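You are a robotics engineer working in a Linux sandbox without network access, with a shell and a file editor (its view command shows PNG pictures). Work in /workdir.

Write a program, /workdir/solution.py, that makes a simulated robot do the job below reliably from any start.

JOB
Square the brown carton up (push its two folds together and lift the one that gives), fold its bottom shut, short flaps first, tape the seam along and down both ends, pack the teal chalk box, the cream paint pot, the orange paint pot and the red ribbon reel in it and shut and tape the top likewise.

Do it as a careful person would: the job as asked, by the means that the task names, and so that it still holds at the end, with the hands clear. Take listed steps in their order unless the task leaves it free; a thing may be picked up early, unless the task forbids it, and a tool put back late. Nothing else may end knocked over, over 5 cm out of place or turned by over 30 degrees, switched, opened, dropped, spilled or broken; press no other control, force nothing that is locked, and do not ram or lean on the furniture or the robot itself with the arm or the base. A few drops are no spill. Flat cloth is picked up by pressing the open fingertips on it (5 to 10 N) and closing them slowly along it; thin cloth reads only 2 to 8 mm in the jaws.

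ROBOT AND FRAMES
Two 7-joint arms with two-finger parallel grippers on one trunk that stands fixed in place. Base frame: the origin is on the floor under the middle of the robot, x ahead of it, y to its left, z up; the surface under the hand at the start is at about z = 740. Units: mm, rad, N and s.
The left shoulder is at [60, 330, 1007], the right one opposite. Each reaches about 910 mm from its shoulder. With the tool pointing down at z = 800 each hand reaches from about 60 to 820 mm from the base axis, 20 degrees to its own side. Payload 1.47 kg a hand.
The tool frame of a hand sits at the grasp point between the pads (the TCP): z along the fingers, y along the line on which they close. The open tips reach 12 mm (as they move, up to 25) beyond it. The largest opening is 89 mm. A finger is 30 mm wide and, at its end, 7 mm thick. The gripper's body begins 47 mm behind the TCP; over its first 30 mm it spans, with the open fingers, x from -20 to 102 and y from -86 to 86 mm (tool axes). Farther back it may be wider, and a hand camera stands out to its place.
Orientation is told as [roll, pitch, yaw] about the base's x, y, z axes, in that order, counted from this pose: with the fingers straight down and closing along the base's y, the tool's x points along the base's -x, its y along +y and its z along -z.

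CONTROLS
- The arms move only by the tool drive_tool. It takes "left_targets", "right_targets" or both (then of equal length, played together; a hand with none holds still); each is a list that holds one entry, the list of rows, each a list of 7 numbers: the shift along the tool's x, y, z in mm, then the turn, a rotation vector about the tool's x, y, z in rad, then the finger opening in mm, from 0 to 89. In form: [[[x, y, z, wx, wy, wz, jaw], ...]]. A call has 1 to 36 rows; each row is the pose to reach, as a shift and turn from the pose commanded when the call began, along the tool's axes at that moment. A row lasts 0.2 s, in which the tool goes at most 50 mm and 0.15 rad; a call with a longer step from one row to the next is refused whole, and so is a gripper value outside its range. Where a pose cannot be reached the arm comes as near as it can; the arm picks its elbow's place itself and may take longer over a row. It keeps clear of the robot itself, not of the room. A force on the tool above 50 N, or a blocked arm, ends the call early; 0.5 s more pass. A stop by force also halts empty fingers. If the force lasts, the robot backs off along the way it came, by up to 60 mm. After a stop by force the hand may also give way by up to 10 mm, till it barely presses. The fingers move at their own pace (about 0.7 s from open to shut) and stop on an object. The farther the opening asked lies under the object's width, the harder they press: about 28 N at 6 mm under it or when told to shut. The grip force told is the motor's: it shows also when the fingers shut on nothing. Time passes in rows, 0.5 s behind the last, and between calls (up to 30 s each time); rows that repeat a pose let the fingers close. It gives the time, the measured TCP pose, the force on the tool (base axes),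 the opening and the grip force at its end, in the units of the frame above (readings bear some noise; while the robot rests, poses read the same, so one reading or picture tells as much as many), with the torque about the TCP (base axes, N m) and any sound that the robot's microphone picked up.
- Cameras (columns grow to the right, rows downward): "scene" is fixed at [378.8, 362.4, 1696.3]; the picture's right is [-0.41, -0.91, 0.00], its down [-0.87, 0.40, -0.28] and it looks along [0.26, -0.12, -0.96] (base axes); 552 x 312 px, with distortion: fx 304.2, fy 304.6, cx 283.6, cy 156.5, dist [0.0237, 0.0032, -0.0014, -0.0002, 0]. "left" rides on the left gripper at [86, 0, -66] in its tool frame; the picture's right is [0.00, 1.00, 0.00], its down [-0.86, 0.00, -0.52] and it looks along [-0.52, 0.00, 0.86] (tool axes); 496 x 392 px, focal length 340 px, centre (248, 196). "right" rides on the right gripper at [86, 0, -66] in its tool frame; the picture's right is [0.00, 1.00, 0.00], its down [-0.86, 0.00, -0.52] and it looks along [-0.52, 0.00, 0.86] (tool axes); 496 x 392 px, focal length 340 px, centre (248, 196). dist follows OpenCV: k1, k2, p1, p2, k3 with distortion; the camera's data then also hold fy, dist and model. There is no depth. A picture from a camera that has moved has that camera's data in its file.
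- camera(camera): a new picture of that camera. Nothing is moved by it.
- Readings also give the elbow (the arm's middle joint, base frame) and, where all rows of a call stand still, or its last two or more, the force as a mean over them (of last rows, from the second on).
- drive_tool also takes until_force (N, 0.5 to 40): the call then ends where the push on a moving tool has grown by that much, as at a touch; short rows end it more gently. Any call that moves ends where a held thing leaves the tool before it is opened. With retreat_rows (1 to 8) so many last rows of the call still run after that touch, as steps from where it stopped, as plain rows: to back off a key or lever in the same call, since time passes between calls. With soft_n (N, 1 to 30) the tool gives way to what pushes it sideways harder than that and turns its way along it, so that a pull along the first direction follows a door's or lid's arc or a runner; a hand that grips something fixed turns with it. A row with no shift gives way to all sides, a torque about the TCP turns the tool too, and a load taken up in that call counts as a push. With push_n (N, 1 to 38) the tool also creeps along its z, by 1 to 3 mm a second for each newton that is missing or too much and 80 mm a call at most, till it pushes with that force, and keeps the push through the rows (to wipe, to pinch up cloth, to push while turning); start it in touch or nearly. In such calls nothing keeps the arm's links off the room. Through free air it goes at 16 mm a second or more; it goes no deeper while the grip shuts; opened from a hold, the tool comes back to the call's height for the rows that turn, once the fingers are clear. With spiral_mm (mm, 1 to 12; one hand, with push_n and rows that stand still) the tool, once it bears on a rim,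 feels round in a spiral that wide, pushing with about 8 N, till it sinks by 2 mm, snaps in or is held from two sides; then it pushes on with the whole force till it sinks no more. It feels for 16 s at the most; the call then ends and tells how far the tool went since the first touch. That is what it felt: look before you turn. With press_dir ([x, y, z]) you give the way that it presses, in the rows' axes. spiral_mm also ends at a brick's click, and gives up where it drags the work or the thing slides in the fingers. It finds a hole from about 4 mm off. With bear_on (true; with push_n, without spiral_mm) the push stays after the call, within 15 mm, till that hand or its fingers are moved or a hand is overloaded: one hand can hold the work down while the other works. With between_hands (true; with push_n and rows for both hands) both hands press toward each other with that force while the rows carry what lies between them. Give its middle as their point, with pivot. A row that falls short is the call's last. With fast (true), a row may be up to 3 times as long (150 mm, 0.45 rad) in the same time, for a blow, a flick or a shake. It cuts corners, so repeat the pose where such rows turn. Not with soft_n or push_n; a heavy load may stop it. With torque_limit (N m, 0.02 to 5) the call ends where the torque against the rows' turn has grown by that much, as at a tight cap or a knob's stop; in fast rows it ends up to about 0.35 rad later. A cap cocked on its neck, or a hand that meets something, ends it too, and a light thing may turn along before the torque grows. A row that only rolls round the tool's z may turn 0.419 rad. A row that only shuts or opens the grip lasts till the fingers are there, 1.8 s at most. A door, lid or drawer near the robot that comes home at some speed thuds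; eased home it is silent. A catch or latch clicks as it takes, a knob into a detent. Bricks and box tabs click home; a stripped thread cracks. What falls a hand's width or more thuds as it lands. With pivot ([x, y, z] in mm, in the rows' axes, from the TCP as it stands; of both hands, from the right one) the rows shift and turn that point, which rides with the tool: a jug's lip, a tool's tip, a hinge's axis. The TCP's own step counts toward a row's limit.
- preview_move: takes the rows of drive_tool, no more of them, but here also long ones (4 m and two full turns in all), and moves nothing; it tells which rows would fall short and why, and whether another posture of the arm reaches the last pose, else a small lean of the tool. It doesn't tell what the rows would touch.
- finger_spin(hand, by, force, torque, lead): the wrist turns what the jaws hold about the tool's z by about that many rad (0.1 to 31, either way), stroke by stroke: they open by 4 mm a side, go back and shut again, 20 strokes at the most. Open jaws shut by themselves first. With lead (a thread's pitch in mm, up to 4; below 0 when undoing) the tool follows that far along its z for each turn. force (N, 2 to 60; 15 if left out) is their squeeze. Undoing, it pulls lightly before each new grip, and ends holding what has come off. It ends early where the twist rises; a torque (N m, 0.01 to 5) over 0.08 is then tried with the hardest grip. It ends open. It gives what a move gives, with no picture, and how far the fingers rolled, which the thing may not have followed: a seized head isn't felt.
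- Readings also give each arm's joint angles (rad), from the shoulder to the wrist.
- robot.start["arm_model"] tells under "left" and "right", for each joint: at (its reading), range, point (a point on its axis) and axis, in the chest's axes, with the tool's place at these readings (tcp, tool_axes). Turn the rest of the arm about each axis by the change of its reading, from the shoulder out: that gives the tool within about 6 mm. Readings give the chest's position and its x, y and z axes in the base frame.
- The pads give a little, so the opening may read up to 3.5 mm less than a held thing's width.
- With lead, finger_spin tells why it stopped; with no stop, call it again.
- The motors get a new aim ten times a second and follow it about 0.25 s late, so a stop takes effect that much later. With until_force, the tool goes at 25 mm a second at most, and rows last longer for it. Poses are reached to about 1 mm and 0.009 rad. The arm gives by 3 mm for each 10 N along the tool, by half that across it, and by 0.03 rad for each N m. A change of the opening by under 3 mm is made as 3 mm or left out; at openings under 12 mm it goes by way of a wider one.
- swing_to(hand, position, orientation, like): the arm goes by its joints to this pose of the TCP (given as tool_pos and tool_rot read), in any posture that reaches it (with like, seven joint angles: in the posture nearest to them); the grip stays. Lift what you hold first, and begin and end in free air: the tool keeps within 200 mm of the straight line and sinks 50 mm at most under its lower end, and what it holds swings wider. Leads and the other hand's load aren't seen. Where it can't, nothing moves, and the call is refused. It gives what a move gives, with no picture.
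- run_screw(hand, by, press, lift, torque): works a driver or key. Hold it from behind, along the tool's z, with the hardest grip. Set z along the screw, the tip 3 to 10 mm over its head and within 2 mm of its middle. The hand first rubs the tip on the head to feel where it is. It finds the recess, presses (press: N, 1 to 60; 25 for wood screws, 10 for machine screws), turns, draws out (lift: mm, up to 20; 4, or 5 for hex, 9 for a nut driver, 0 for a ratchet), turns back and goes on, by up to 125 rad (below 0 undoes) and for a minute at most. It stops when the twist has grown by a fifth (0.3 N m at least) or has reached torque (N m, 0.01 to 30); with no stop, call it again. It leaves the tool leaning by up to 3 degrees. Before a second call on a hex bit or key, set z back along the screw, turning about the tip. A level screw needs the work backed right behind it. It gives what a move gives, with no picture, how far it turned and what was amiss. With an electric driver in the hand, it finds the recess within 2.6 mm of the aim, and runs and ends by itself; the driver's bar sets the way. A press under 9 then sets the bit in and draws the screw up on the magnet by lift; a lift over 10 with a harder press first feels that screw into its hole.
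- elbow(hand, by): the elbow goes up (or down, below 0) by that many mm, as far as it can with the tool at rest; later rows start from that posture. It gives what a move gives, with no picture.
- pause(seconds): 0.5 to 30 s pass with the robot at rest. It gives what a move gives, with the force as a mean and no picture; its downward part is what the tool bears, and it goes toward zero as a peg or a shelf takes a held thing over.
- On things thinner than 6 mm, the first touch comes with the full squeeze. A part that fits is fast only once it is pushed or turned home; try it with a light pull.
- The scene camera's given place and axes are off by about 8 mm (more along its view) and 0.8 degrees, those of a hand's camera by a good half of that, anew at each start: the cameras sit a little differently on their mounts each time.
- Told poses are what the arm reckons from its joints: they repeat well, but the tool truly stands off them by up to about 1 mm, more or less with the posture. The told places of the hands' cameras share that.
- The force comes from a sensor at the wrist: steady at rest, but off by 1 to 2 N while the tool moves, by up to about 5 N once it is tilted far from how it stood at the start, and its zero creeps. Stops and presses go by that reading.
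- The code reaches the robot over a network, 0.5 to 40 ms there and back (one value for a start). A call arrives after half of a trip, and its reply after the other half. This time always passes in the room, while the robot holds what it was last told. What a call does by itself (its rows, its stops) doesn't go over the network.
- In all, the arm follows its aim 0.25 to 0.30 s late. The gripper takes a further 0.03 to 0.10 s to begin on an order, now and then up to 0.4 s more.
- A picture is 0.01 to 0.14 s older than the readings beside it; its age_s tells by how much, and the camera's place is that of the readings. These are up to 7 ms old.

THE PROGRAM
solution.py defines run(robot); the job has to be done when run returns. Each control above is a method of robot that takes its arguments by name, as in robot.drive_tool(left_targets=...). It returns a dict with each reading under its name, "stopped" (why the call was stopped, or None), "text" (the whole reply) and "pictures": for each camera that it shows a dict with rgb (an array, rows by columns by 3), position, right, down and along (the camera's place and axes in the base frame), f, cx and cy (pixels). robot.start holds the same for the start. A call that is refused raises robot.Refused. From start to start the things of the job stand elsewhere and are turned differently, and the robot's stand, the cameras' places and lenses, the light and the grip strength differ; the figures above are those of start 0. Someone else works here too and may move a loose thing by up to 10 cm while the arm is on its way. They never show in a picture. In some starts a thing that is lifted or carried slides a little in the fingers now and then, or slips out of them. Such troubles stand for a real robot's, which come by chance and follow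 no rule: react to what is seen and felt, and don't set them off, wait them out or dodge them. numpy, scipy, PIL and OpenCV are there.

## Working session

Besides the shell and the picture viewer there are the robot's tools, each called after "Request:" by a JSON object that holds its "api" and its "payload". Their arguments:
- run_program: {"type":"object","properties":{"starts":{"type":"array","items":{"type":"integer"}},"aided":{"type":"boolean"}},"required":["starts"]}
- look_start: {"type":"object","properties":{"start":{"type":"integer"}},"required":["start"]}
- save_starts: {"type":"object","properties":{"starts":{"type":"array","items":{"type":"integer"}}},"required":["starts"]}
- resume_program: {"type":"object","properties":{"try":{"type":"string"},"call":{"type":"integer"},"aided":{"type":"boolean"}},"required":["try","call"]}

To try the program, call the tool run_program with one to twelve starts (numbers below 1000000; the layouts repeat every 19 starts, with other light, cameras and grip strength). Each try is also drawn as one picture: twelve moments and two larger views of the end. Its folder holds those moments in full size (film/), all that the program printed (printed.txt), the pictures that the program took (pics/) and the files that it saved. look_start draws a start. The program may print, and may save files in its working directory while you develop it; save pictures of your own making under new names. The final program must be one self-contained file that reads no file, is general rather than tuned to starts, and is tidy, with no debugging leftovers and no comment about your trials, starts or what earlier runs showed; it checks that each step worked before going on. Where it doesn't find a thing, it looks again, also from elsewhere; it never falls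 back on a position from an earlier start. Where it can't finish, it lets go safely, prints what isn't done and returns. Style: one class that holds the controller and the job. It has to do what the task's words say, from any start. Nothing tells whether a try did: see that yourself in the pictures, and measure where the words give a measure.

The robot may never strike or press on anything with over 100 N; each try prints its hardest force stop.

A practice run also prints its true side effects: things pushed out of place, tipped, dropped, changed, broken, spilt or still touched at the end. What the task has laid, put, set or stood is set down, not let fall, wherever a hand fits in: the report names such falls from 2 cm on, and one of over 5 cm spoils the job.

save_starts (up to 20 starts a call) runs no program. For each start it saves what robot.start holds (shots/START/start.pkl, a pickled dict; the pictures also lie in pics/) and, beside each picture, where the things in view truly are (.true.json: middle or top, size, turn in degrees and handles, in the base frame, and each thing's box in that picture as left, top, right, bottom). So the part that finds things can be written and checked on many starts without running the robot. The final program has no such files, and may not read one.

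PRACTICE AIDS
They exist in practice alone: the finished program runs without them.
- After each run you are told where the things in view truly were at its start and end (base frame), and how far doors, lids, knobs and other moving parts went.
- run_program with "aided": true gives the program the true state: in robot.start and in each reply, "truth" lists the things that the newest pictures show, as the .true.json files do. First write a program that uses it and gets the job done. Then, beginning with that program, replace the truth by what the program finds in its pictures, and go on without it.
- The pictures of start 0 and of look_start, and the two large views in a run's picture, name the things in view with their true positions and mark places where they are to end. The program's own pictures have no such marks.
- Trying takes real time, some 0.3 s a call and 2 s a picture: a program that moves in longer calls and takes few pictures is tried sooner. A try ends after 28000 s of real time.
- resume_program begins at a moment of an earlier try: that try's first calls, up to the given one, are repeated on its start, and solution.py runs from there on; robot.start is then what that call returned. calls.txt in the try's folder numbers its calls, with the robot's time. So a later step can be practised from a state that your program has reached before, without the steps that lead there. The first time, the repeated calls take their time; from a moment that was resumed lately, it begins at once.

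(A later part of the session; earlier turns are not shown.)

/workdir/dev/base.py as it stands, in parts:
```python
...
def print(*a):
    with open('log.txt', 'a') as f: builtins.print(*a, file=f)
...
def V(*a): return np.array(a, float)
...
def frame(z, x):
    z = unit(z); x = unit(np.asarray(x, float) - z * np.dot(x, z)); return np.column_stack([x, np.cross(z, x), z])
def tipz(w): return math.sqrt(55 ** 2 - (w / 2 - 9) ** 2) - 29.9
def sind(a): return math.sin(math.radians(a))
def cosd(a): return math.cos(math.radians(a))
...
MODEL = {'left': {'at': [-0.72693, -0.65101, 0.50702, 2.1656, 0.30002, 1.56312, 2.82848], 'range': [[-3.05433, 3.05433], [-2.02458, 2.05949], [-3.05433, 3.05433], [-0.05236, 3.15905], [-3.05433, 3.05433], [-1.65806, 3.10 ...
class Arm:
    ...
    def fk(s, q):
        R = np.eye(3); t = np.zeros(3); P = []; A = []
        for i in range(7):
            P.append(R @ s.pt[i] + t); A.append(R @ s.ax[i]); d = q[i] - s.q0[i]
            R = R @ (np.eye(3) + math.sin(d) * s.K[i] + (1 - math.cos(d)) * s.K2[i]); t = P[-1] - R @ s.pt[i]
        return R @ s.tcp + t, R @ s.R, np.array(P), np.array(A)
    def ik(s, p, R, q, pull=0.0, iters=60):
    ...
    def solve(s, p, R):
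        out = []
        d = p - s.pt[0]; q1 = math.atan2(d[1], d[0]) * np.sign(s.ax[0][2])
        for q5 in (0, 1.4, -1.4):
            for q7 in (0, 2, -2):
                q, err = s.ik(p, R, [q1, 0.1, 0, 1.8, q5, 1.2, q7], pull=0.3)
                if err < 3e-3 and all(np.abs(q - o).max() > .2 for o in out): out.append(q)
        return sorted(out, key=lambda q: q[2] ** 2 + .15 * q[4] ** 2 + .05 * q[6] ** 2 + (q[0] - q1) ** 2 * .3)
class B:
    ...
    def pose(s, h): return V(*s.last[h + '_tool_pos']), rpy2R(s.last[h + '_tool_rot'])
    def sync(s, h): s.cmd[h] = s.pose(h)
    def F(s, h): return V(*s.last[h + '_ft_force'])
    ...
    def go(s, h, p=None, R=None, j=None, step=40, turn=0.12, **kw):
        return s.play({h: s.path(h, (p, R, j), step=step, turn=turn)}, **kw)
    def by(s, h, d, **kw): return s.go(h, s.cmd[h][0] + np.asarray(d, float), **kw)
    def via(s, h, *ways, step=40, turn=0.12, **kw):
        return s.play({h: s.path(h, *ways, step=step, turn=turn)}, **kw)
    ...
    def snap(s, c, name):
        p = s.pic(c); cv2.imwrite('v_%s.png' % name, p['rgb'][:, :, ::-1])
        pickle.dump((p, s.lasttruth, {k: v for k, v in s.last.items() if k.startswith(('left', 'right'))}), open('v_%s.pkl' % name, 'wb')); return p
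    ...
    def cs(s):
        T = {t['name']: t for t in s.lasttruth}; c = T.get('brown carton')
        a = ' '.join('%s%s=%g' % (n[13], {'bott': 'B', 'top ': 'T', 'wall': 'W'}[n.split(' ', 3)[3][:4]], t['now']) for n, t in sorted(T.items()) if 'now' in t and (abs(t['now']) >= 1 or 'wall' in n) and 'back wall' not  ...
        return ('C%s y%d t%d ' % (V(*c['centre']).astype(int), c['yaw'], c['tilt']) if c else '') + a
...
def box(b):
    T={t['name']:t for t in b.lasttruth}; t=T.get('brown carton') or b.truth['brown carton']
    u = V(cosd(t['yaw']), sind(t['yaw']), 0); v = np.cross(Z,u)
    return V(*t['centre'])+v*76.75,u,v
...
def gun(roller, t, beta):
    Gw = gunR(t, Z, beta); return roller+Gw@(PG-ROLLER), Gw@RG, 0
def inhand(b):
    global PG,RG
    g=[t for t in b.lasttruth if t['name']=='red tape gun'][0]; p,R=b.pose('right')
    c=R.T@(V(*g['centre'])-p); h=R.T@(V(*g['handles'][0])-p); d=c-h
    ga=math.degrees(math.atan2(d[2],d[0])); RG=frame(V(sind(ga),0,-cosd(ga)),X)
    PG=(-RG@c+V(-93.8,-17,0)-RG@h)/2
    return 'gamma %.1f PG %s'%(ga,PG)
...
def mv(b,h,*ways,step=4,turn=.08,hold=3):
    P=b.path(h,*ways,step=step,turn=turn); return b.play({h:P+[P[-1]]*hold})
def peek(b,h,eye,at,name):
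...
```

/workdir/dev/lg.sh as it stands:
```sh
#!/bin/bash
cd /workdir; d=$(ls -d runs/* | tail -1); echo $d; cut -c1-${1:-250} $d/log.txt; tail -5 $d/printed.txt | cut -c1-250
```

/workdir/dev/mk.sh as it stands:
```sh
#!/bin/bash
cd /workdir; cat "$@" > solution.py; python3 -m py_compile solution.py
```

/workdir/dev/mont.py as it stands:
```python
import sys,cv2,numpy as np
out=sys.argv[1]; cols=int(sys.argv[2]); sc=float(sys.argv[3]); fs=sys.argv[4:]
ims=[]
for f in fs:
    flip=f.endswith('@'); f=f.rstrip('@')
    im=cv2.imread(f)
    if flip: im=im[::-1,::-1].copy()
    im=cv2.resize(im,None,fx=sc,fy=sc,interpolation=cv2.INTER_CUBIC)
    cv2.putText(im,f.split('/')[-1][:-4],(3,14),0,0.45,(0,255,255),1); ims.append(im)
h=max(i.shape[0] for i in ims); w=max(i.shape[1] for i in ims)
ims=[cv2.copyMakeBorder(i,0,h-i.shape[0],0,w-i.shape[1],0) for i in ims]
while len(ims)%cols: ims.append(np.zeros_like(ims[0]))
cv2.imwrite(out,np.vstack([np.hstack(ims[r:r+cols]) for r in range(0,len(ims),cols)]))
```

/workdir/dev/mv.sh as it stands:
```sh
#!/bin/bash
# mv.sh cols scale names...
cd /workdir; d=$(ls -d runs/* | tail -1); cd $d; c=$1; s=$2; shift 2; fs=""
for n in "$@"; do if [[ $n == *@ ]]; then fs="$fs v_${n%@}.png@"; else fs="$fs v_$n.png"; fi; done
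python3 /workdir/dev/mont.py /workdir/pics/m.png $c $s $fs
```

```bash
cd /workdir; rm pics/m.png; dev/lg.sh 200; d=$(ls -d runs/*|tail -1); dev/mv.sh 5 0.6 $(ls $d | grep 'v_h.*png' | sed 's/v_//;s/.png/@/')
```

```text
runs/030_start1
gamma 43.7 PG [-61.9 -17.8  -2.8]
#2 90  F[ 0.9 -1.  -4.2] T[0.17, 0.12, 0.12] w22.0 lF [ 0.4 -0.3 -0.2] C[459 -18 864] y-22 t90 bB=90.3 fB=90.3 lB=90 lW=89.8 rB=90 rW=89.8
#3 60  F[ 0.2 -0.7 -4.2] T[0.14, 0.1, 0.04] w22.0 lF [ 0.3 -0.5 -0.1] C[459 -18 864] y-22 t90 bB=90.3 fB=90.3 lB=90 lW=89.8 rB=90 rW=89.8
#5 80  F[-0.1 -0.6 -4.3] T[0.13, 0.07, 0.02] w22.0 lF [ 0.5 -0.2  0.2] C[459 -18 864] y-22 t90 bB=90.3 fB=90.3 lB=90 lW=89.8 rB=90 rW=89.8
   >> heard snap
#7 100  F[ 0.3 -0.6 -4.5] T[0.15, 0.1, 0.06] w22.0 lF [ 0.4 -0.5  0. ] C[459 -18 864] y-22 t90 bB=90.3 fB=90.3 lB=90 lW=89.8 rB=90 rW=89.8
orce: 19.8
right_joint angles: [0.314, -0.23, 0.344, 1.847, 0.595, 0.852, 2.389]
right_elbow: [36.9, -319.1, 1304.1]
right joints allow a turn about the tool's z of: [0.698, -5.585]
chest position: [0.1, -0.1, 1007.1]
chest axes: [[1.0, 0.0, -0.0001], [0.0, 1.0, 0.0], [0.0001, 0.0, 1.0]]
heard: snap
```

View /workdir/pics/m.png

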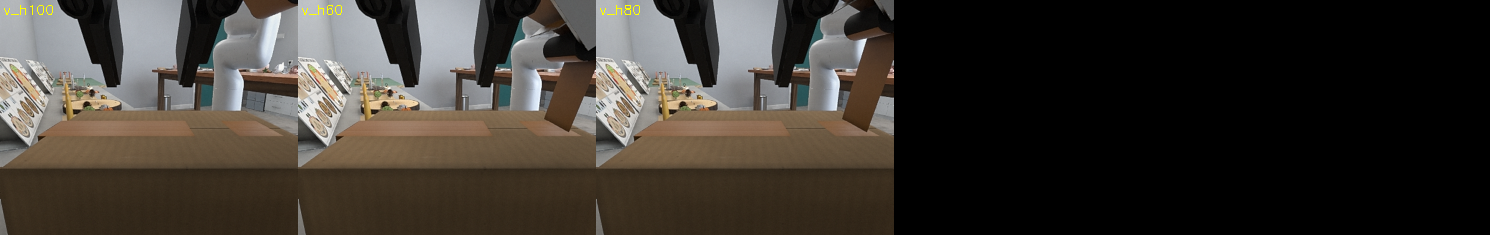

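```bash
cd /workdir
cat > /tmp/t.py <<'E'
exec(open('dev/base.py').read()); print=builtins.print
PG=V(-67.5,-17,-3); RG=frame(V(sind(45),0,-cosd(45)),X)
A=Arm(MODEL['right'])
def path(c,yaw,top,bl):
    u=V(cosd(yaw),sind(yaw),0); t=-u; T=V(*c,top)
    W=[(T+u*125-Z*60,100),(T+u*125+Z*12,100),(T+u*60+Z*12,90),(T+Z*12,80),(T-u*60+Z*12,65),(T-u*110+Z*12,50),(T-u*125,bl),(T-u*125-Z*60,bl),(T-u*125-Z*60,55)]
    return [gun(r,t,be)[:2] for r,be in W]
for top in (915,843):
  for c in ((470,-20),(470,100),(520,40),(570,0),(570,140)):
    for yaw in (-8,-22,-36):
        P=path(c,yaw,top,30); qs=A.solve(*P[0])
        if not qs: print(top,c,yaw,'none'); continue
        q=qs[0]; Q=[]; E=0
        for p,R in P:
            q,e=A.ik(p,R,q,pull=.2); Q.append(q); E=max(E,e)
        Q=np.array(Q); print(top,c,yaw,'err %.3f'%E,'first',Q[0].round(1).tolist(),'last',Q[-2].round(1).tolist(),'min|q6| %.1f'%np.abs(Q[:,5]).min(), 'wrist',A.fk(Q[-2])[2][4].round())
E
python3 /tmp/t.py
```

```text
915 (470, -20) -8 err 0.000 first [0.2, 0.5, 0.1, 1.3, 0.8, 1.3, 1.8] last [0.6, -1.1, 1.2, 3.1, 0.2, -0.1, 2.9] min|q6| 0.1 wrist [  39. -185. 1035.]
915 (470, -20) -22 err 0.000 first [0.1, 0.3, 0.0, 1.6, 0.9, 1.1, 1.8] last [0.2, -1.3, 1.5, 2.7, 0.5, 0.2, 2.9] min|q6| 0.1 wrist [  10.  -75. 1033.]
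915 (470, -20) -36 err 0.000 first [0.1, 0.1, 0.0, 1.9, 0.9, 0.8, 1.9] last [-0.2, -1.8, 1.5, 2.3, 1.0, 0.7, 2.6] min|q6| 0.4 wrist [   4.   49. 1021.]
915 (470, 100) -8 err 0.000 first [0.3, 0.7, 0.1, 1.1, 0.8, 1.2, 2.0] last [0.1, -1.0, 1.5, 2.7, 0.3, -0.2, 2.9] min|q6| 0.0 wrist [  37.  -65. 1032.]
915 (470, 100) -22 err 0.000 first [0.3, 0.4, 0.1, 1.5, 0.8, 0.9, 2.0] last [-0.2, -1.4, 1.6, 2.3, 0.7, 0.3, 2.7] min|q6| 0.1 wrist [   4.   51. 1024.]
915 (470, 100) -36 err 0.484 first [0.4, 0.2, 0.0, 1.8, 0.8, 0.7, 2.1] last [-0.6, -2.0, 1.2, 1.8, 1.2, 1.0, 2.7] min|q6| 0.4 wrist [   5.  166. 1023.]
915 (520, 40) -8 err 0.066 first [0.2, 0.9, 0.1, 0.7, 0.7, 1.4, 2.0] last [0.1, -0.9, 1.3, 2.9, 0.1, -0.4, 2.8] min|q6| 0.1 wrist [  86. -124. 1031.]
915 (520, 40) -22 err 0.000 first [0.2, 0.5, 0.1, 1.3, 0.8, 1.0, 2.0] last [-0.2, -1.1, 1.6, 2.5, 0.4, 0.0, 2.8] min|q6| 0.0 wrist [  59.  -14. 1031.]
915 (520, 40) -36 err 0.000 first [0.2, 0.3, 0.0, 1.6, 0.8, 0.8, 2.0] last [-0.5, -1.9, 1.4, 2.0, 1.2, 0.8, 2.6] min|q6| 0.3 wrist [  51.  113. 1017.]
915 (570, 0) -8 none
915 (570, 0) -22 err 0.000 first [0.1, 0.7, 0.1, 1.0, 0.7, 1.2, 2.0] last [-0.2, -1.0, 1.5, 2.7, 0.3, -0.2, 2.9] min|q6| 0.1 wrist [ 110.  -55. 1032.]
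915 (570, 0) -36 err 0.005 first [0.1, 0.5, 0.1, 1.4, 0.8, 0.9, 2.0] last [-0.5, -1.5, 1.6, 2.2, 1.0, 0.4, 2.6] min|q6| 0.3 wrist [ 101.   73. 1017.]
915 (570, 140) -8 none
915 (570, 140) -22 none
915 (570, 140) -36 err 0.017 first [0.3, 0.6, 0.1, 1.2, 0.7, 0.8, 2.3] last [2.3, 1.4, -1.5, 1.7, 0.4, 0.5, 3.0] min|q6| 0.4 wrist [ 115.  192. 1041.]
843 (470, -20) -8 err 0.000 first [0.2, 0.6, 0.1, 1.4, 0.8, 1.2, 1.6] last [0.3, -1.0, 1.7, 3.1, 0.6, -0.4, 2.9] min|q6| 0.0 wrist [  40. -186.  964.]
843 (470, -20) -22 err 0.000 first [0.1, 0.4, 0.1, 1.7, 0.9, 0.9, 1.7] last [0.1, -1.3, 1.8, 2.7, 0.8, 0.1, 2.9] min|q6| 0.1 wrist [ 10. -75. 961.]
843 (470, -20) -36 err 0.000 first [0.2, 0.2, 0.0, 2.0, 1.0, 0.7, 1.7] last [-0.2, -1.8, 1.6, 2.3, 1.0, 0.6, 2.8] min|q6| 0.2 wrist [  7.  42. 955.]
843 (470, 100) -8 err 0.000 first [0.4, 0.7, 0.1, 1.2, 0.8, 1.1, 1.8] last [-0.1, -1.1, 1.8, 2.7, 0.5, -0.3, 2.9] min|q6| 0.1 wrist [ 39. -66. 963.]
843 (470, 100) -22 err 0.000 first [0.3, 0.5, 0.1, 1.6, 0.9, 0.8, 1.9] last [-0.2, -1.8, 1.6, 2.2, 1.3, 0.5, 2.5] min|q6| 0.1 wrist [ -5.  60. 944.]
843 (470, 100) -36 err 1.027 first [0.4, 0.3, 0.1, 1.9, 1.0, 0.6, 1.9] last [2.6, 1.6, -1.5, 1.9, 0.7, 0.6, 3.0] min|q6| 0.2 wrist [ 16. 152. 970.]
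843 (520, 40) -8 err 0.000 first [0.2, 0.9, 0.1, 1.0, 0.8, 1.2, 1.8] last [-0.2, -1.0, 1.8, 2.9, 0.3, -0.6, 2.9] min|q6| 0.1 wrist [  90. -126.  964.]
843 (520, 40) -22 err 0.000 first [0.2, 0.6, 0.1, 1.4, 0.9, 0.9, 1.8] last [-0.3, -1.2, 1.8, 2.5, 0.6, -0.1, 2.9] min|q6| 0.0 wrist [ 60. -15. 960.]
843 (520, 40) -36 err 0.000 first [0.2, 0.4, 0.1, 1.7, 1.0, 0.7, 1.9] last [-0.4, -1.9, 1.6, 2.1, 1.1, 0.7, 2.7] min|q6| 0.2 wrist [ 55. 106. 951.]
843 (570, 0) -8 none
843 (570, 0) -22 err 0.000 first [0.1, 0.8, 0.1, 1.1, 0.8, 1.1, 1.9] last [-0.4, -1.1, 1.8, 2.7, 0.4, -0.3, 2.9] min|q6| 0.0 wrist [112. -56. 963.]
843 (570, 0) -36 err 0.000 first [0.1, 0.5, 0.1, 1.5, 0.9, 0.8, 1.9] last [-0.5, -1.8, 1.6, 2.2, 1.3, 0.5, 2.5] min|q6| 0.1 wrist [100.  76. 943.]
843 (570, 140) -8 none
843 (570, 140) -22 err 1.141 first [0.3, 1.0, 0.1, 0.8, 0.7, 1.0, 2.1] last [0.4, 0.7, 1.1, 2.1, -2.1, 1.4, 3.0] min|q6| 0.1 wrist [ 140.   98. 1048.]
843 (570, 140) -36 err 0.001 first [0.3, 0.6, 0.1, 1.4, 0.8, 0.7, 2.1] last [2.3, 1.6, -1.5, 1.7, 0.6, 0.5, 3.0] min|q6| 0.3 wrist [116. 192. 970.]
```

```bash
cd /workdir; cat > /tmp/t.py <<'E'
exec(open('dev/base.py').read()); print=builtins.print
PG=V(-67.5,-17,-3); RG=frame(V(sind(45),0,-cosd(45)),X)
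A=Arm(MODEL['right'])
def path(c,yaw,top,bl,b0=88):
    u=V(cosd(yaw),sind(yaw),0); t=-u; T=V(*c,top)
    W=[(T+u*125-Z*60,b0),(T+u*125+Z*12,b0),(T+u*60+Z*12,85),(T+Z*12,80),(T-u*60+Z*12,65),(T-u*110+Z*12,50),(T-u*125,bl),(T-u*125-Z*60,bl),(T-u*125-Z*60,55)]
    return [gun(r,t,be)[:2] for r,be in W]
for top in (915,843):
  for c in ((470,-20),(470,100),(520,40),(570,0),(570,140)):
    for yaw in (-15,-30,-45):
        P=path(c,yaw,top,32); q=V(1.2,-.3,0,2.3,-1.3,-1.1,0); Q=[]; E=0
        for p,R in P[::-1]:
            q,e=A.ik(p,R,q,pull=.2); Q.append(q); E=max(E,e)
        Q=np.array(Q[::-1]); print(top,c,yaw,'err %.3f'%E,'first',Q[0].round(1).tolist(),'last',Q[-2].round(1).tolist(),'q6 %.1f %.1f'%(Q[:,5].min(),Q[:,5].max()), 'wrist',A.fk(Q[-2])[2][4].round().astype(int))
E
python3 /tmp/t.py
```

```text
915 (470, -20) -15 err 0.094 first [-2.9, -1.2, 0.1, 0.1, 0.6, -1.6, -0.9] last [-0.2, -1.8, 1.0, 2.6, -1.6, -0.9, -1.5] q6 -1.6 -0.5 wrist [  46  -82 1152]
915 (470, -20) -30 err 1.373 first [0.3, 0.5, -0.2, 1.3, -2.3, -1.0, -1.3] last [2.8, 1.2, -1.7, 2.0, -2.8, -0.6, -0.2] q6 -1.2 -0.6 wrist [   4  112 1128]
915 (470, -20) -45 err 0.000 first [0.2, 0.2, -0.1, 1.6, -2.4, -0.7, -1.1] last [2.3, 1.3, -1.5, 1.4, -2.9, -0.9, 0.1] q6 -1.0 -0.7 wrist [  46  237 1110]
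915 (470, 100) -15 err 0.199 first [0.6, 1.0, -1.0, 0.5, -1.6, -1.4, -1.1] last [2.9, 1.1, -1.7, 2.0, -2.7, -0.4, -0.4] q6 -1.5 -0.4 wrist [  -5  101 1137]
915 (470, 100) -30 err 0.033 first [0.5, 0.6, -0.3, 1.0, -2.4, -1.0, -1.0] last [2.4, 1.3, -1.5, 1.3, -2.9, -0.8, -0.0] q6 -1.3 -0.7 wrist [  -2  237 1116]
915 (470, 100) -45 err 3.967 first [-3.0, 1.2, -1.4, -0.0, -2.6, -1.6, 3.0] last [1.6, 1.5, -1.7, 0.1, -2.7, -1.5, 0.2] q6 -1.6 -1.4 wrist [  44  308 1083]
915 (520, 40) -15 err 0.442 first [2.8, -1.7, -0.9, 1.4, -1.6, 1.5, -3.0] last [1.3, -0.3, 0.1, 2.6, -1.8, 0.7, -2.0] q6 -0.5 1.6 wrist [ 106  -52 1132]
915 (520, 40) -30 err 0.102 first [0.3, 1.1, -0.3, 0.2, -2.3, -1.3, -0.8] last [2.5, 1.2, -1.6, 1.7, -2.8, -0.6, -0.2] q6 -1.5 -0.5 wrist [  54  172 1127]
915 (520, 40) -45 err 4.012 first [-3.0, 2.0, -1.7, -0.0, -3.0, -1.6, 3.0] last [1.9, 1.3, -1.4, 0.8, -3.0, -1.1, 0.1] q6 -1.6 -0.8 wrist [  95  298 1106]
915 (570, 0) -15 err 0.624 first [2.8, -1.7, -0.8, 1.2, -1.6, 1.5, -3.0] last [1.2, -0.3, 0.0, 2.6, -2.0, 0.6, -2.0] q6 -0.3 1.6 wrist [ 156  -89 1134]
915 (570, 0) -30 err 0.262 first [0.3, 1.1, -0.9, 0.4, -1.6, -1.4, -1.0] last [2.5, 1.1, -1.6, 1.9, -2.7, -0.4, -0.3] q6 -1.5 -0.4 wrist [ 110  126 1136]
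915 (570, 0) -45 err 0.144 first [0.2, 1.2, -0.4, -0.0, -2.4, -1.4, -0.5] last [2.0, 1.3, -1.5, 1.2, -2.9, -0.9, 0.0] q6 -1.4 -0.7 wrist [ 148  255 1114]
915 (570, 140) -15 err 0.478 first [0.6, 1.1, -0.9, 0.5, -1.6, -1.3, -1.2] last [2.5, 1.0, -1.6, 1.9, -2.5, -0.2, -0.7] q6 -1.4 -0.2 wrist [ 112  126 1151]
915 (570, 140) -30 err 0.393 first [0.4, 1.2, -1.0, 0.2, -1.6, -1.3, -0.8] last [2.0, 1.3, -1.4, 1.0, -2.9, -0.8, -0.1] q6 -1.4 -0.7 wrist [  99  276 1119]
915 (570, 140) -45 err 0.288 first [0.8, 1.0, -1.3, 0.8, -1.6, -1.2, -0.8] last [1.5, 1.4, -2.7, 0.1, -1.6, -1.4, 0.1] q6 -1.4 -1.2 wrist [ 138  301 1093]
843 (470, -20) -15 err 0.388 first [2.5, -1.9, -1.0, 1.8, -1.6, 1.4, -3.0] last [1.6, -0.3, 0.0, 2.8, -1.8, 0.9, -1.8] q6 0.1 1.6 wrist [  53  -99 1071]
843 (470, -20) -30 err 0.017 first [0.2, 0.5, -0.2, 1.6, -2.2, -0.9, -1.5] last [2.8, 1.3, -1.5, 2.0, -2.8, -0.5, -0.1] q6 -1.0 -0.3 wrist [  -1  116 1047]
843 (470, -20) -45 err 0.000 first [0.2, 0.2, -0.1, 1.9, -2.2, -0.6, -1.4] last [2.3, 1.4, -1.5, 1.4, -2.9, -0.9, 0.2] q6 -0.9 -0.6 wrist [  43  239 1031]
843 (470, 100) -15 err 0.110 first [0.5, 1.1, -0.4, 0.4, -2.1, -1.2, -1.1] last [2.8, 1.2, -1.5, 2.1, -2.6, -0.3, -0.4] q6 -1.4 -0.2 wrist [  -5  101 1065]
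843 (470, 100) -30 err 0.000 first [0.5, 0.6, -0.3, 1.3, -2.2, -0.8, -1.2] last [2.4, 1.4, -1.5, 1.4, -2.8, -0.7, 0.1] q6 -1.0 -0.5 wrist [  -6  238 1038]
843 (470, 100) -45 err 4.016 first [-3.0, 1.4, -1.8, -0.0, -3.0, -1.6, 3.0] last [1.7, 1.6, -1.6, 0.2, -2.7, -1.4, 0.3] q6 -1.6 -0.9 wrist [  40  315 1011]
843 (520, 40) -15 err 0.439 first [2.7, -1.8, -1.0, 1.5, -1.6, 1.3, -3.0] last [1.4, -0.1, 0.0, 2.6, -2.0, 0.8, -1.8] q6 0.2 1.5 wrist [ 102  -37 1072]
843 (520, 40) -30 err 0.000 first [0.4, 0.7, -0.3, 1.1, -2.2, -0.9, -1.3] last [2.5, 1.3, -1.5, 1.8, -2.8, -0.5, -0.1] q6 -1.2 -0.3 wrist [  50  175 1048]
843 (520, 40) -45 err 0.000 first [0.4, 0.4, -0.2, 1.5, -2.3, -0.6, -1.2] last [2.0, 1.5, -1.4, 0.9, -2.9, -1.0, 0.2] q6 -1.1 -0.6 wrist [  92  299 1027]
843 (570, 0) -15 err 0.600 first [2.7, -1.8, -1.0, 1.3, -1.6, 1.4, -3.0] last [1.2, -0.2, 0.0, 2.7, -2.2, 0.7, -1.7] q6 0.0 1.5 wrist [ 151  -73 1075]
843 (570, 0) -30 err 0.125 first [0.3, 1.1, -0.8, 0.6, -1.8, -1.2, -1.2] last [2.5, 1.3, -1.5, 2.0, -2.6, -0.3, -0.3] q6 -1.4 -0.2 wrist [ 108  128 1061]
843 (570, 0) -45 err 0.000 first [0.3, 0.6, -0.3, 1.3, -2.2, -0.8, -1.2] last [2.0, 1.4, -1.4, 1.2, -2.9, -0.8, 0.1] q6 -1.0 -0.6 wrist [ 145  258 1035]
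843 (570, 140) -15 err 0.604 first [-0.1, 1.5, 1.8, 1.0, -1.4, 1.1, -3.0] last [1.4, 0.2, -0.0, 2.2, -2.0, 0.7, -1.8] q6 -0.2 1.2 wrist [ 154   59 1070]
843 (570, 140) -30 err 0.286 first [0.7, 1.1, -1.0, 0.7, -1.6, -1.2, -1.1] last [2.1, 1.4, -1.4, 1.1, -2.8, -0.7, 0.0] q6 -1.3 -0.5 wrist [  96  278 1041]
843 (570, 140) -45 err 0.340 first [0.4, 1.2, -0.4, 0.1, -2.5, -1.1, -0.4] last [1.5, 1.6, -2.3, 0.2, -2.0, -1.3, 0.2] q6 -1.4 -1.0 wrist [ 150  311 1008]
```

```bash
cd /workdir
cat > dev/e20.py <<'E'
def run(robot):
    b = B(robot); b.jaw['left']=33; b.snap('scene','0'); print(inhand(b))
    c,u,v=box(b); t=-u; top=c+Z*51.5
    b.by('left',-Z*3,step=2)
    at=lambda s,h,be: gun(top+u*s+Z*h,t,be)
    def rp(tag): 
        f=b.F('right')-F0; print(tag,'u %.1f up %.1f T %.2f w %.1f'%(f@u,f[2],V(*b.last['right_torque'])@v,b.last['right_width']),b.F('left'),b.last.get('heard')); return f
    mv(b,'right',at(137,30,88),at(137,-62,88),step=15); F0=b.F('right')
    d=8
    for k in range(3):
        mv(b,'right',at(125.5-d,-62,88),step=4); f=rp(('wall',d))@u
        if abs(f-5)<.3: break
        d+=(5-f)/.4
    mv(b,'right',at(125.5-d,-8,88),step=8); rp('up')
    s0=125.5-d+5/.4
    mv(b,'right',*[at(s0-14+(14-12*cosd(a)**2)*cosd(a)-a/90*4,-3+14*sind(a),88) for a in range(15,91,15)],step=4); rp('corner')
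    h=11
    for s,be in ((103,88),(103,88),(80,86),(55,84)):
        mv(b,'right',at(s,h,be),step=8); f=rp((s,h))[2]; h-=(7.5-f)*.45
    b.via('left',(b.cmd['left'][0]+Z*30,),(b.cmd['left'][0]+Z*60+v*170,),step=25)
    for s,be in ((20,70),(-30,60),(-70,55),(-108,50)):
        mv(b,'right',at(s,h,be),step=10); f=rp((s,h))[2]; h-=(7.5-f)*(.45+2.1*cosd(be+9)**2)
    RL=frame(-Z*cosd(20)-v*sind(20),u)
    hp_=lambda h:(top+v*45+u*30+Z*h-RL@V(0,-9,tipz(0)),RL,0)
    b.go('left',*hp_(60)); b.go('left',*hp_(5),step=15); mv(b,'left',hp_(-3),step=2); rp('left holds'); print(b.q('left').round(1).tolist())
    mv(b,'right',at(-112,20,45),at(-132,12,36),at(-134,-12,34),step=6,turn=.05,hold=5); F0=b.F('right'); print(b.q('right').round(2).tolist(),b.pose('right')[0]-b.cmd['right'][0])
    d=4
    for k in range(4):
        mv(b,'right',at(-125.5+d,-12,34),step=4); f=-rp(('wall',d))@u
        if abs(f-5)<.3: break
        d+=(5-f)*1.4
    for h in (-30,-55):
        mv(b,'right',at(-125.5+d,h,34),step=8); f=-rp((h,d))@u; d+=(5-f)*1.4
    print(b.q('right').round(2).tolist()); b.snap('scene','a')
    for be in (40,45,50,55,60,65,70):
        r=mv(b,'right',at(-125.5+d-2,-55,be),step=8); rp(be)
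        if 'rip' not in r.get('heard','rip'): break
    b.snap('scene','b'); print(inhand(b))
E
dev/mk.sh dev/base.py dev/e20.py
```

```text
(no output)
```

Request:
{"api": "resume_program", "payload": {"try": "025_start1", "call": 126, "aided": true}}

```text
start 1: the program ran to its end; ended at 277 s after 31 calls; force stops 0; side effects: kit carton back bottom is still touched; tape gun is still touched; picture: runs/031_start1/film.png
truly, at the start (base frame, mm): brown carton middle [499.0, 70.0, 742.0], turned -95.0 degrees; teal chalk box middle [579.0, 355.0, 752.0], turned 55.0 degrees; brown carton inside top [457.0, 73.0, 819.0], turned -95.0 degrees; cream paint pot middle [490.0, 285.0, 767.0], turned 79.0 degrees; orange paint pot middle [388.0, 333.0, 767.0], turned 154.0 degrees; red ribbon reel middle [592.0, 251.0, 755.0], turned 109.0 degrees; brown carton back wall middle [487.0, -80.0, 751.0], turned to 178.0 degrees (shut 90.0, open 0.0); brown carton back bottom flap middle [401.0, -73.0, 751.0], turned to 0.0 degrees (shut 90.0, open 0.0); brown carton back top flap middle [573.0, -87.0, 751.0], turned to 0.0 degrees (shut 90.0, open 0.0); brown carton front bottom flap middle [413.0, 76.0, 742.0], turned to -0.0 degrees (shut 90.0, open 0.0); brown carton left wall middle [502.0, 105.0, 748.0], turned to 2.0 degrees (shut 90.0, open 0.0); brown carton left bottom flap middle [420.0, 111.0, 748.0], turned to 0.0 degrees (shut 90.0, open 0.0); brown carton front top flap middle [585.0, 63.0, 742.0], turned to -0.0 degrees (shut 90.0, open 0.0); red tape gun middle [459.0, -300.0, 769.0], turned 14.0 degrees; brown carton left top flap middle [584.0, 98.0, 748.0], turned to 0.0 degrees (shut 90.0, open 0.0); carton leaflet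 middle [784.0, 4.0, 873.0], turned -85.0 degrees
truly, at the end (base frame, mm): brown carton middle [495.0, -33.0, 864.0], turned -20.0 degrees; brown carton inside top [522.0, 39.0, 906.0], turned -20.0 degrees; cream paint pot middle [490.0, 285.0, 767.0], turned 79.0 degrees; orange paint pot middle [388.0, 333.0, 767.0], turned 154.0 degrees; red ribbon reel middle [592.0, 251.0, 755.0], turned 109.0 degrees; brown carton back bottom flap middle [536.0, 75.0, 912.0], turned to 90.2 degrees (shut 90.0, open 0.0); brown carton back wall middle [549.0, 111.0, 864.0], turned to 90.2 degrees (shut 90.0, open 0.0); brown carton left bottom flap middle [453.0, 65.0, 908.0], turned to 89.9 degrees (shut 90.0, open 0.0); brown carton front bottom flap middle [508.0, 3.0, 912.0], turned to 90.2 degrees (shut 90.0, open 0.0); red tape gun middle [356.0, 104.0, 1001.0], turned -23.0 degrees; brown carton right bottom flap middle [591.0, 13.0, 908.0], turned to 89.9 degrees (shut 90.0, open 0.0); brown carton left wall middle [417.0, 78.0, 864.0], turned to 89.8 degrees (shut 90.0, open 0.0); brown carton left top flap middle [417.0, 78.0, 782.0], turned to 0.0 degrees (shut 90.0, open 0.0); brown carton front top flap middle [495.0, -33.0, 778.0], turned to -0.1 degrees (shut 90.0, open 0.0); carton leaflet middle [784.0, 4.0, 873.0], turned -85.0 degrees; ball of yarn middle [835.0, 355.0, 779.0], turned -70.0 degrees
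truly, parts that move: brown carton back wall turns from 90 (shut) to 0 (open) degrees: 178 at the start, 90.1 to 178 on the way, 90.2 at the end; brown carton back bottom flap turns from 90 (shut) to 0 (open) degrees: 0 at the start, 0 to 90.3 on the way, 90.2 at the end; brown carton back top flap turns from 90 (shut) to 0 (open) degrees: 0 at the start, 0 to 0 on the way, 0 at the end; brown carton front bottom flap turns from 90 (shut) to 0 (open) degrees: -0 at the start, -0 to 90.3 on the way, 90.2 at the end; brown carton left wall turns from 90 (shut) to 0 (open) degrees: 2 at the start, 2 to 89.9 on the way, 89.8 at the end; brown carton left bottom flap turns from 90 (shut) to 0 (open) degrees: 0 at the start, 0 to 90 on the way, 89.9 at the end; brown carton front top flap turns from 90 (shut) to 0 (open) degrees: -0 at the start, -0.1 to 0.3 on the way, -0.1 at the end; brown carton left top flap turns from 90 (shut) to 0 (open) degrees: 0 at the start, 0 to 0 on the way, 0 at the end
```

```bash
cd /workdir; rm pics/m.png; dev/lg.sh 200 | grep -v '>> heard'; dev/mv.sh 2 1.3 a b
```

```text
runs/031_start1
gamma 44.9 PG [-67.6 -17.1  -3.2]
('wall', 8) u 3.5 up 0.0 T -0.52 w 22.0 [-2.9  2.3 14.3] None
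('wall', np.float64(11.865057734863987)) u 4.8 up -0.2 T -0.76 w 22.0 [-3.   2.2 14.5] None
up u 4.3 up -1.3 T -0.84 w 22.4 [-3.   2.1 14.3] rip
corner u 0.1 up -0.4 T 0.17 w 22.0 [-2.6  2.  14.3] None
(103, 11) u -0.0 up 0.1 T 0.15 w 22.0 [-2.6  2.1 14.2] None
(103, np.float64(7.67)) u 0.7 up 5.9 T 0.19 w 22.0 [-2.4  2.1 14.2] rip
(80, np.float64(6.95)) u 0.7 up 6.8 T 0.10 w 22.0 [-2.4  2.  14.1] rip
(55, np.float64(6.635)) u 0.7 up 8.5 T 0.12 w 22.0 [-2.2  1.7 14. ] rip
   OFF left [-0.6  1.1 -6. ] 0.007 q [0.333, -0.436, -0.147, 2.543, 0.044, 0.6, -0.227] []
(20, np.float64(7.085)) u 0.7 up 6.3 T -0.08 w 22.0 [ 0.1  0.7 -0.3] rip, rip
(-30, np.float64(6.453251656754151)) u 0.4 up 6.9 T -0.35 w 22.0 [ 0.3  0.4 -0.3] rip, rip
(-70, np.float64(6.02143289680491)) u 1.2 up 5.6 T -0.30 w 22.0 [ 0.6  0.5 -0.2] rip
(-108, np.float64(4.3996775400795975)) u 1.2 up 7.4 T -0.50 w 22.0 [ 0.2  0.5 -0.1] rip
left holds u 0.6 up 7.7 T -0.46 w 22.0 [ 0.5 -0.4  0.6] None
[0.4, 0.2, -0.1, 1.8, 0.4, 1.1, -0.2]
[-0.04, -1.12, 1.39, 2.44, 0.44, 0.24, 2.77] [-0.8 -1.2  0.8]
('wall', 4) u -1.2 up 0.2 T 0.56 w 22.0 [ 0.5 -0.5  0.7] None
('wall', np.float64(9.284996355093114)) u -0.6 up 0.4 T 0.50 w 22.0 [ 0.2 -0.4  1. ] None
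('wall', np.float64(15.50616191725701)) u -1.1 up 0.4 T 0.57 w 22.0 [ 0.3 -0.6  0.6] None
('wall', np.float64(20.948493041584808)) u -1.2 up 0.0 T 0.55 w 22.0 [ 0.4 -0.5  0.8] None
(-30, np.float64(26.236102532790362)) u -0.3 up -0.1 T 0.43 w 22.0 [ 0.2 -0.5  0.9] None
(-55, np.float64(32.796853526906524)) u -0.7 up 0.2 T 0.50 w 22.0 [ 0.3 -0.1  0.9] None
[-0.14, -1.06, 1.51, 2.53, 0.51, 0.04, 2.73]
40 u -0.2 up 0.2 T 0.45 w 22.0 [ 0.1 -0.3  0.8] None
45 u -0.3 up 0.2 T 0.43 w 22.0 [-0.3 -0.4  0.8] None
50 u -0.7 up -0.2 T 0.35 w 22.0 [ 0.1 -0.2  0.6] snap
gamma 45.2 PG [-67.8 -16.8  -3.6]
```

View /workdir/pics/m.png

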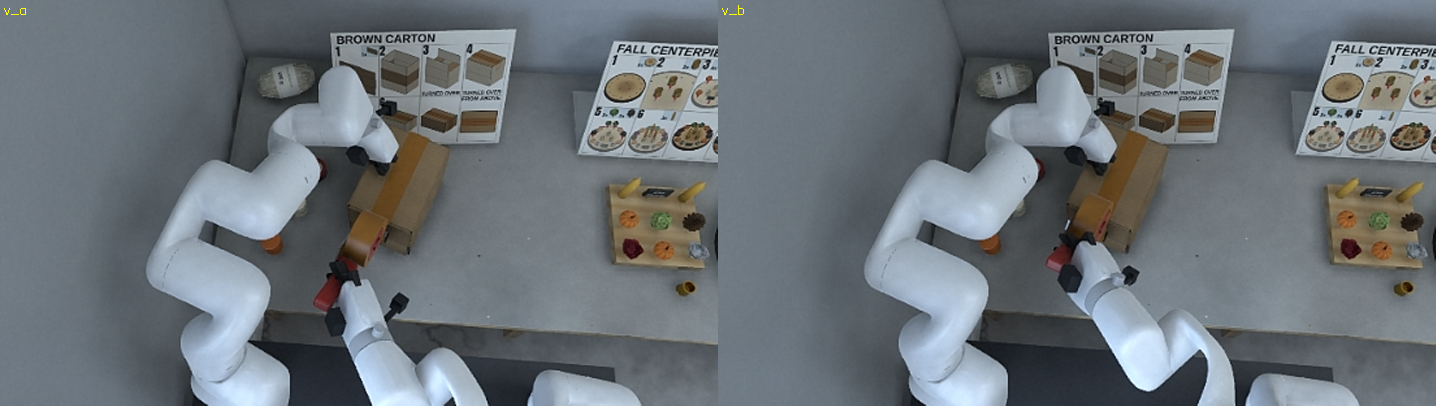

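```bash
cd /workdir
cat > dev/e21.py <<'E'
def run(robot):
    b = B(robot); b.snap('scene','0'); print(inhand(b))
    c,u,v=box(b); t=-u; top=c+Z*51.5; F0=V(0,-.6,-4.3)
    at=lambda s,h,be: gun(top+u*s+Z*h,t,be)
    def rp(tag): 
        f=b.F('right')-F0; print(tag,'u %.1f up %.1f T %.2f w %.1f'%(f@u,f[2],V(*b.last['right_torque'])@v,b.last['right_width']),b.F('left'),b.last.get('heard'),b.cs()[:18]); return f
    for k in range(6):
        mv(b,'left',(b.cmd['left'][0]-Z*min(4,(16-b.F('left')[2])*.3),),step=2)
        if b.F('left')[2]>14: break
    rp('left'); print(b.pose('left')[0])
    mv(b,'right',at(-112,24,50)); b.sync('right')
    mv(b,'right',at(-132,14,36),at(-134,-12,34),step=6,turn=.05,hold=5); F0=b.F('right'); print(b.q('right').round(2).tolist(),b.pose('right')[0]-b.cmd['right'][0])
    d=4
    for k in range(4):
        mv(b,'right',at(-125.5+d,-12,34),step=4); f=-rp(('wall',d))@u
        if abs(f-5)<.3: break
        d+=(5-f)*1.4
    for h in (-30,-55):
        mv(b,'right',at(-125.5+d,h,34),step=8); f=-rp((h,d))@u; d+=(5-f)*1.4
    print(b.q('right').round(2).tolist()); b.snap('scene','a')
    for be in (38,42,46,50,55,60,65,70):
        r=mv(b,'right',at(-125.5+d,-55,be),step=8); rp(be)
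        if 'snap' in r.get('heard',''): break
    mv(b,'right',at(-160,-45,be),at(-170,60,be),step=15); rp('off'); print(inhand(b))
    b.go('right',b.cmd['right'][0]-v*200+u*100)
    b.by('left',Z*60)
    peek(b,'left',top-u*260+v*30+Z*90,top-u*113-Z*30,'b')
E
dev/mk.sh dev/base.py dev/e21.py
```

```text
(no output)
```

Request:
{"api": "resume_program", "payload": {"try": "031_start1", "call": 145, "aided": true}}

```text
start 1: the program ran to its end; ended at 295 s after 23 calls; force stops 0; side effects: tape gun is still touched; picture: runs/032_start1/film.png
truly, at the start (base frame, mm): brown carton middle [499.0, 70.0, 742.0], turned -95.0 degrees; teal chalk box middle [579.0, 355.0, 752.0], turned 55.0 degrees; brown carton inside top [457.0, 73.0, 819.0], turned -95.0 degrees; cream paint pot middle [490.0, 285.0, 767.0], turned 79.0 degrees; orange paint pot middle [388.0, 333.0, 767.0], turned 154.0 degrees; red ribbon reel middle [592.0, 251.0, 755.0], turned 109.0 degrees; brown carton back wall middle [487.0, -80.0, 751.0], turned to 178.0 degrees (shut 90.0, open 0.0); brown carton back bottom flap middle [401.0, -73.0, 751.0], turned to 0.0 degrees (shut 90.0, open 0.0); brown carton back top flap middle [573.0, -87.0, 751.0], turned to 0.0 degrees (shut 90.0, open 0.0); brown carton front bottom flap middle [413.0, 76.0, 742.0], turned to -0.0 degrees (shut 90.0, open 0.0); brown carton left wall middle [502.0, 105.0, 748.0], turned to 2.0 degrees (shut 90.0, open 0.0); brown carton left bottom flap middle [420.0, 111.0, 748.0], turned to 0.0 degrees (shut 90.0, open 0.0); brown carton front top flap middle [585.0, 63.0, 742.0], turned to -0.0 degrees (shut 90.0, open 0.0); red tape gun middle [459.0, -300.0, 769.0], turned 14.0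 degrees; brown carton left top flap middle [584.0, 98.0, 748.0], turned to 0.0 degrees (shut 90.0, open 0.0); carton leaflet middle [784.0, 4.0, 873.0], turned -85.0 degrees
truly, at the end (base frame, mm): brown carton middle [460.0, -18.0, 864.0], turned -21.0 degrees; teal chalk box middle [579.0, 355.0, 752.0], turned 55.0 degrees; brown carton inside top [488.0, 54.0, 906.0], turned -21.0 degrees; cream paint pot middle [490.0, 285.0, 767.0], turned 79.0 degrees; orange paint pot middle [388.0, 333.0, 767.0], turned 154.0 degrees; red ribbon reel middle [592.0, 251.0, 755.0], turned 109.0 degrees; red tape gun middle [301.0, -85.0, 1116.0], turned -21.0 degrees; brown carton left bottom flap middle [420.0, 81.0, 908.0], turned to 90.0 degrees (shut 90.0, open 0.0); brown carton back bottom flap middle [503.0, 90.0, 912.0], turned to 90.3 degrees (shut 90.0, open 0.0); brown carton left wall middle [385.0, 95.0, 864.0], turned to 89.8 degrees (shut 90.0, open 0.0); brown carton front bottom flap middle [474.0, 18.0, 912.0], turned to 90.2 degrees (shut 90.0, open 0.0); brown carton back wall middle [517.0, 125.0, 864.0], turned to 90.2 degrees (shut 90.0, open 0.0); brown carton right bottom flap middle [557.0, 27.0, 908.0], turned to 90.0 degrees (shut 90.0, open 0.0); brown carton left top flap middle [385.0, 95.0, 782.0], turned to 0.0 degrees (shut 90.0, open 0.0); brown carton front top flap middle [460.0, -18.0, 778.0], turned to -0.0 degrees (shut 90.0, open 0.0); carton leaflet middle [784.0, 4.0, 873.0], turned -85.0 degrees
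truly, parts that move: brown carton back wall turns from 90 (shut) to 0 (open) degrees: 178 at the start, 90.1 to 178 on the way, 90.2 at the end; brown carton back bottom flap turns from 90 (shut) to 0 (open) degrees: 0 at the start, 0 to 90.3 on the way, 90.3 at the end; brown carton back top flap turns from 90 (shut) to 0 (open) degrees: 0 at the start, 0 to 0 on the way, 0 at the end; brown carton front bottom flap turns from 90 (shut) to 0 (open) degrees: -0 at the start, -0 to 90.3 on the way, 90.2 at the end; brown carton left wall turns from 90 (shut) to 0 (open) degrees: 2 at the start, 2 to 89.9 on the way, 89.8 at the end; brown carton left bottom flap turns from 90 (shut) to 0 (open) degrees: 0 at the start, 0 to 90 on the way, 90 at the end; brown carton front top flap turns from 90 (shut) to 0 (open) degrees: -0 at the start, -0.1 to 0.3 on the way, -0 at the end; brown carton left top flap turns from 90 (shut) to 0 (open) degrees: 0 at the start, 0 to 0 on the way, 0 at the end
```

```bash
cd /workdir; rm pics/m.png; dev/lg.sh 200 | grep -v '>> heard'; dev/mv.sh 2 1.2 a b
```

```text
runs/032_start1
gamma 44.4 PG [-67.1 -17.4  -3.1]
left u 1.1 up 7.4 T -0.49 w 22.0 [-6.5  2.6 14.8] None C[459 -17 864] y-2
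[532.7  83.1 937. ]
[-0.05, -1.12, 1.4, 2.44, 0.46, 0.22, 2.76] [ 0.3 -0.   0.2]
('wall', 4) u -2.4 up 0.5 T 0.76 w 22.0 [-3.2  0.8 13.6] None C[461 -18 864] y-2
('wall', np.float64(7.669656284117807)) u -4.4 up 0.8 T 0.94 w 22.4 [-1.6  0.  13.2] rip C[462 -19 864] y-2
('wall', np.float64(8.5334180831357)) u -4.6 up 0.4 T 1.00 w 22.4 [-1.1 -0.2 12.7] None C[462 -19 864] y-2
('wall', np.float64(9.085123479796664)) u -4.3 up 0.4 T 1.05 w 22.4 [-0.7 -0.6 12.6] None C[462 -19 864] y-2
(-30, np.float64(10.02624609537568)) u -4.7 up 0.1 T 1.09 w 22.4 [-0.4 -0.7 12.6] rip C[462 -19 864] y-2
(-55, np.float64(10.445532616284856)) u -5.4 up 0.7 T 1.12 w 22.4 [-0.3 -0.6 12.4] rip C[462 -19 864] y-2
[-0.11, -1.1, 1.52, 2.5, 0.55, 0.09, 2.74]
38 u -5.2 up 0.1 T 1.08 w 22.4 [-0.4 -0.6 12.4] None C[462 -19 864] y-2
42 u -3.5 up -0.6 T 1.00 w 22.4 [-0.3 -0.8 12.5] None C[462 -19 864] y-2
46 u -3.7 up -0.5 T 1.02 w 22.4 [-0.4 -0.7 12.5] None C[462 -19 864] y-2
50 u -5.3 up 1.0 T 1.07 w 22.4 [ 0.1 -0.6 12.4] snap C[462 -19 864] y-2
off u -0.3 up -0.2 T 0.36 w 22.4 [-0.1 -0.6 12.8] None C[462 -19 864] y-2
gamma 44.8 PG [-67.8 -17.7  -3.1]
   >> the left forearm leant on something, up to 51 N 
STOP stopped (left hand): the arm was blocked (forearm on something outside); the commanded pose is now the measured one
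```

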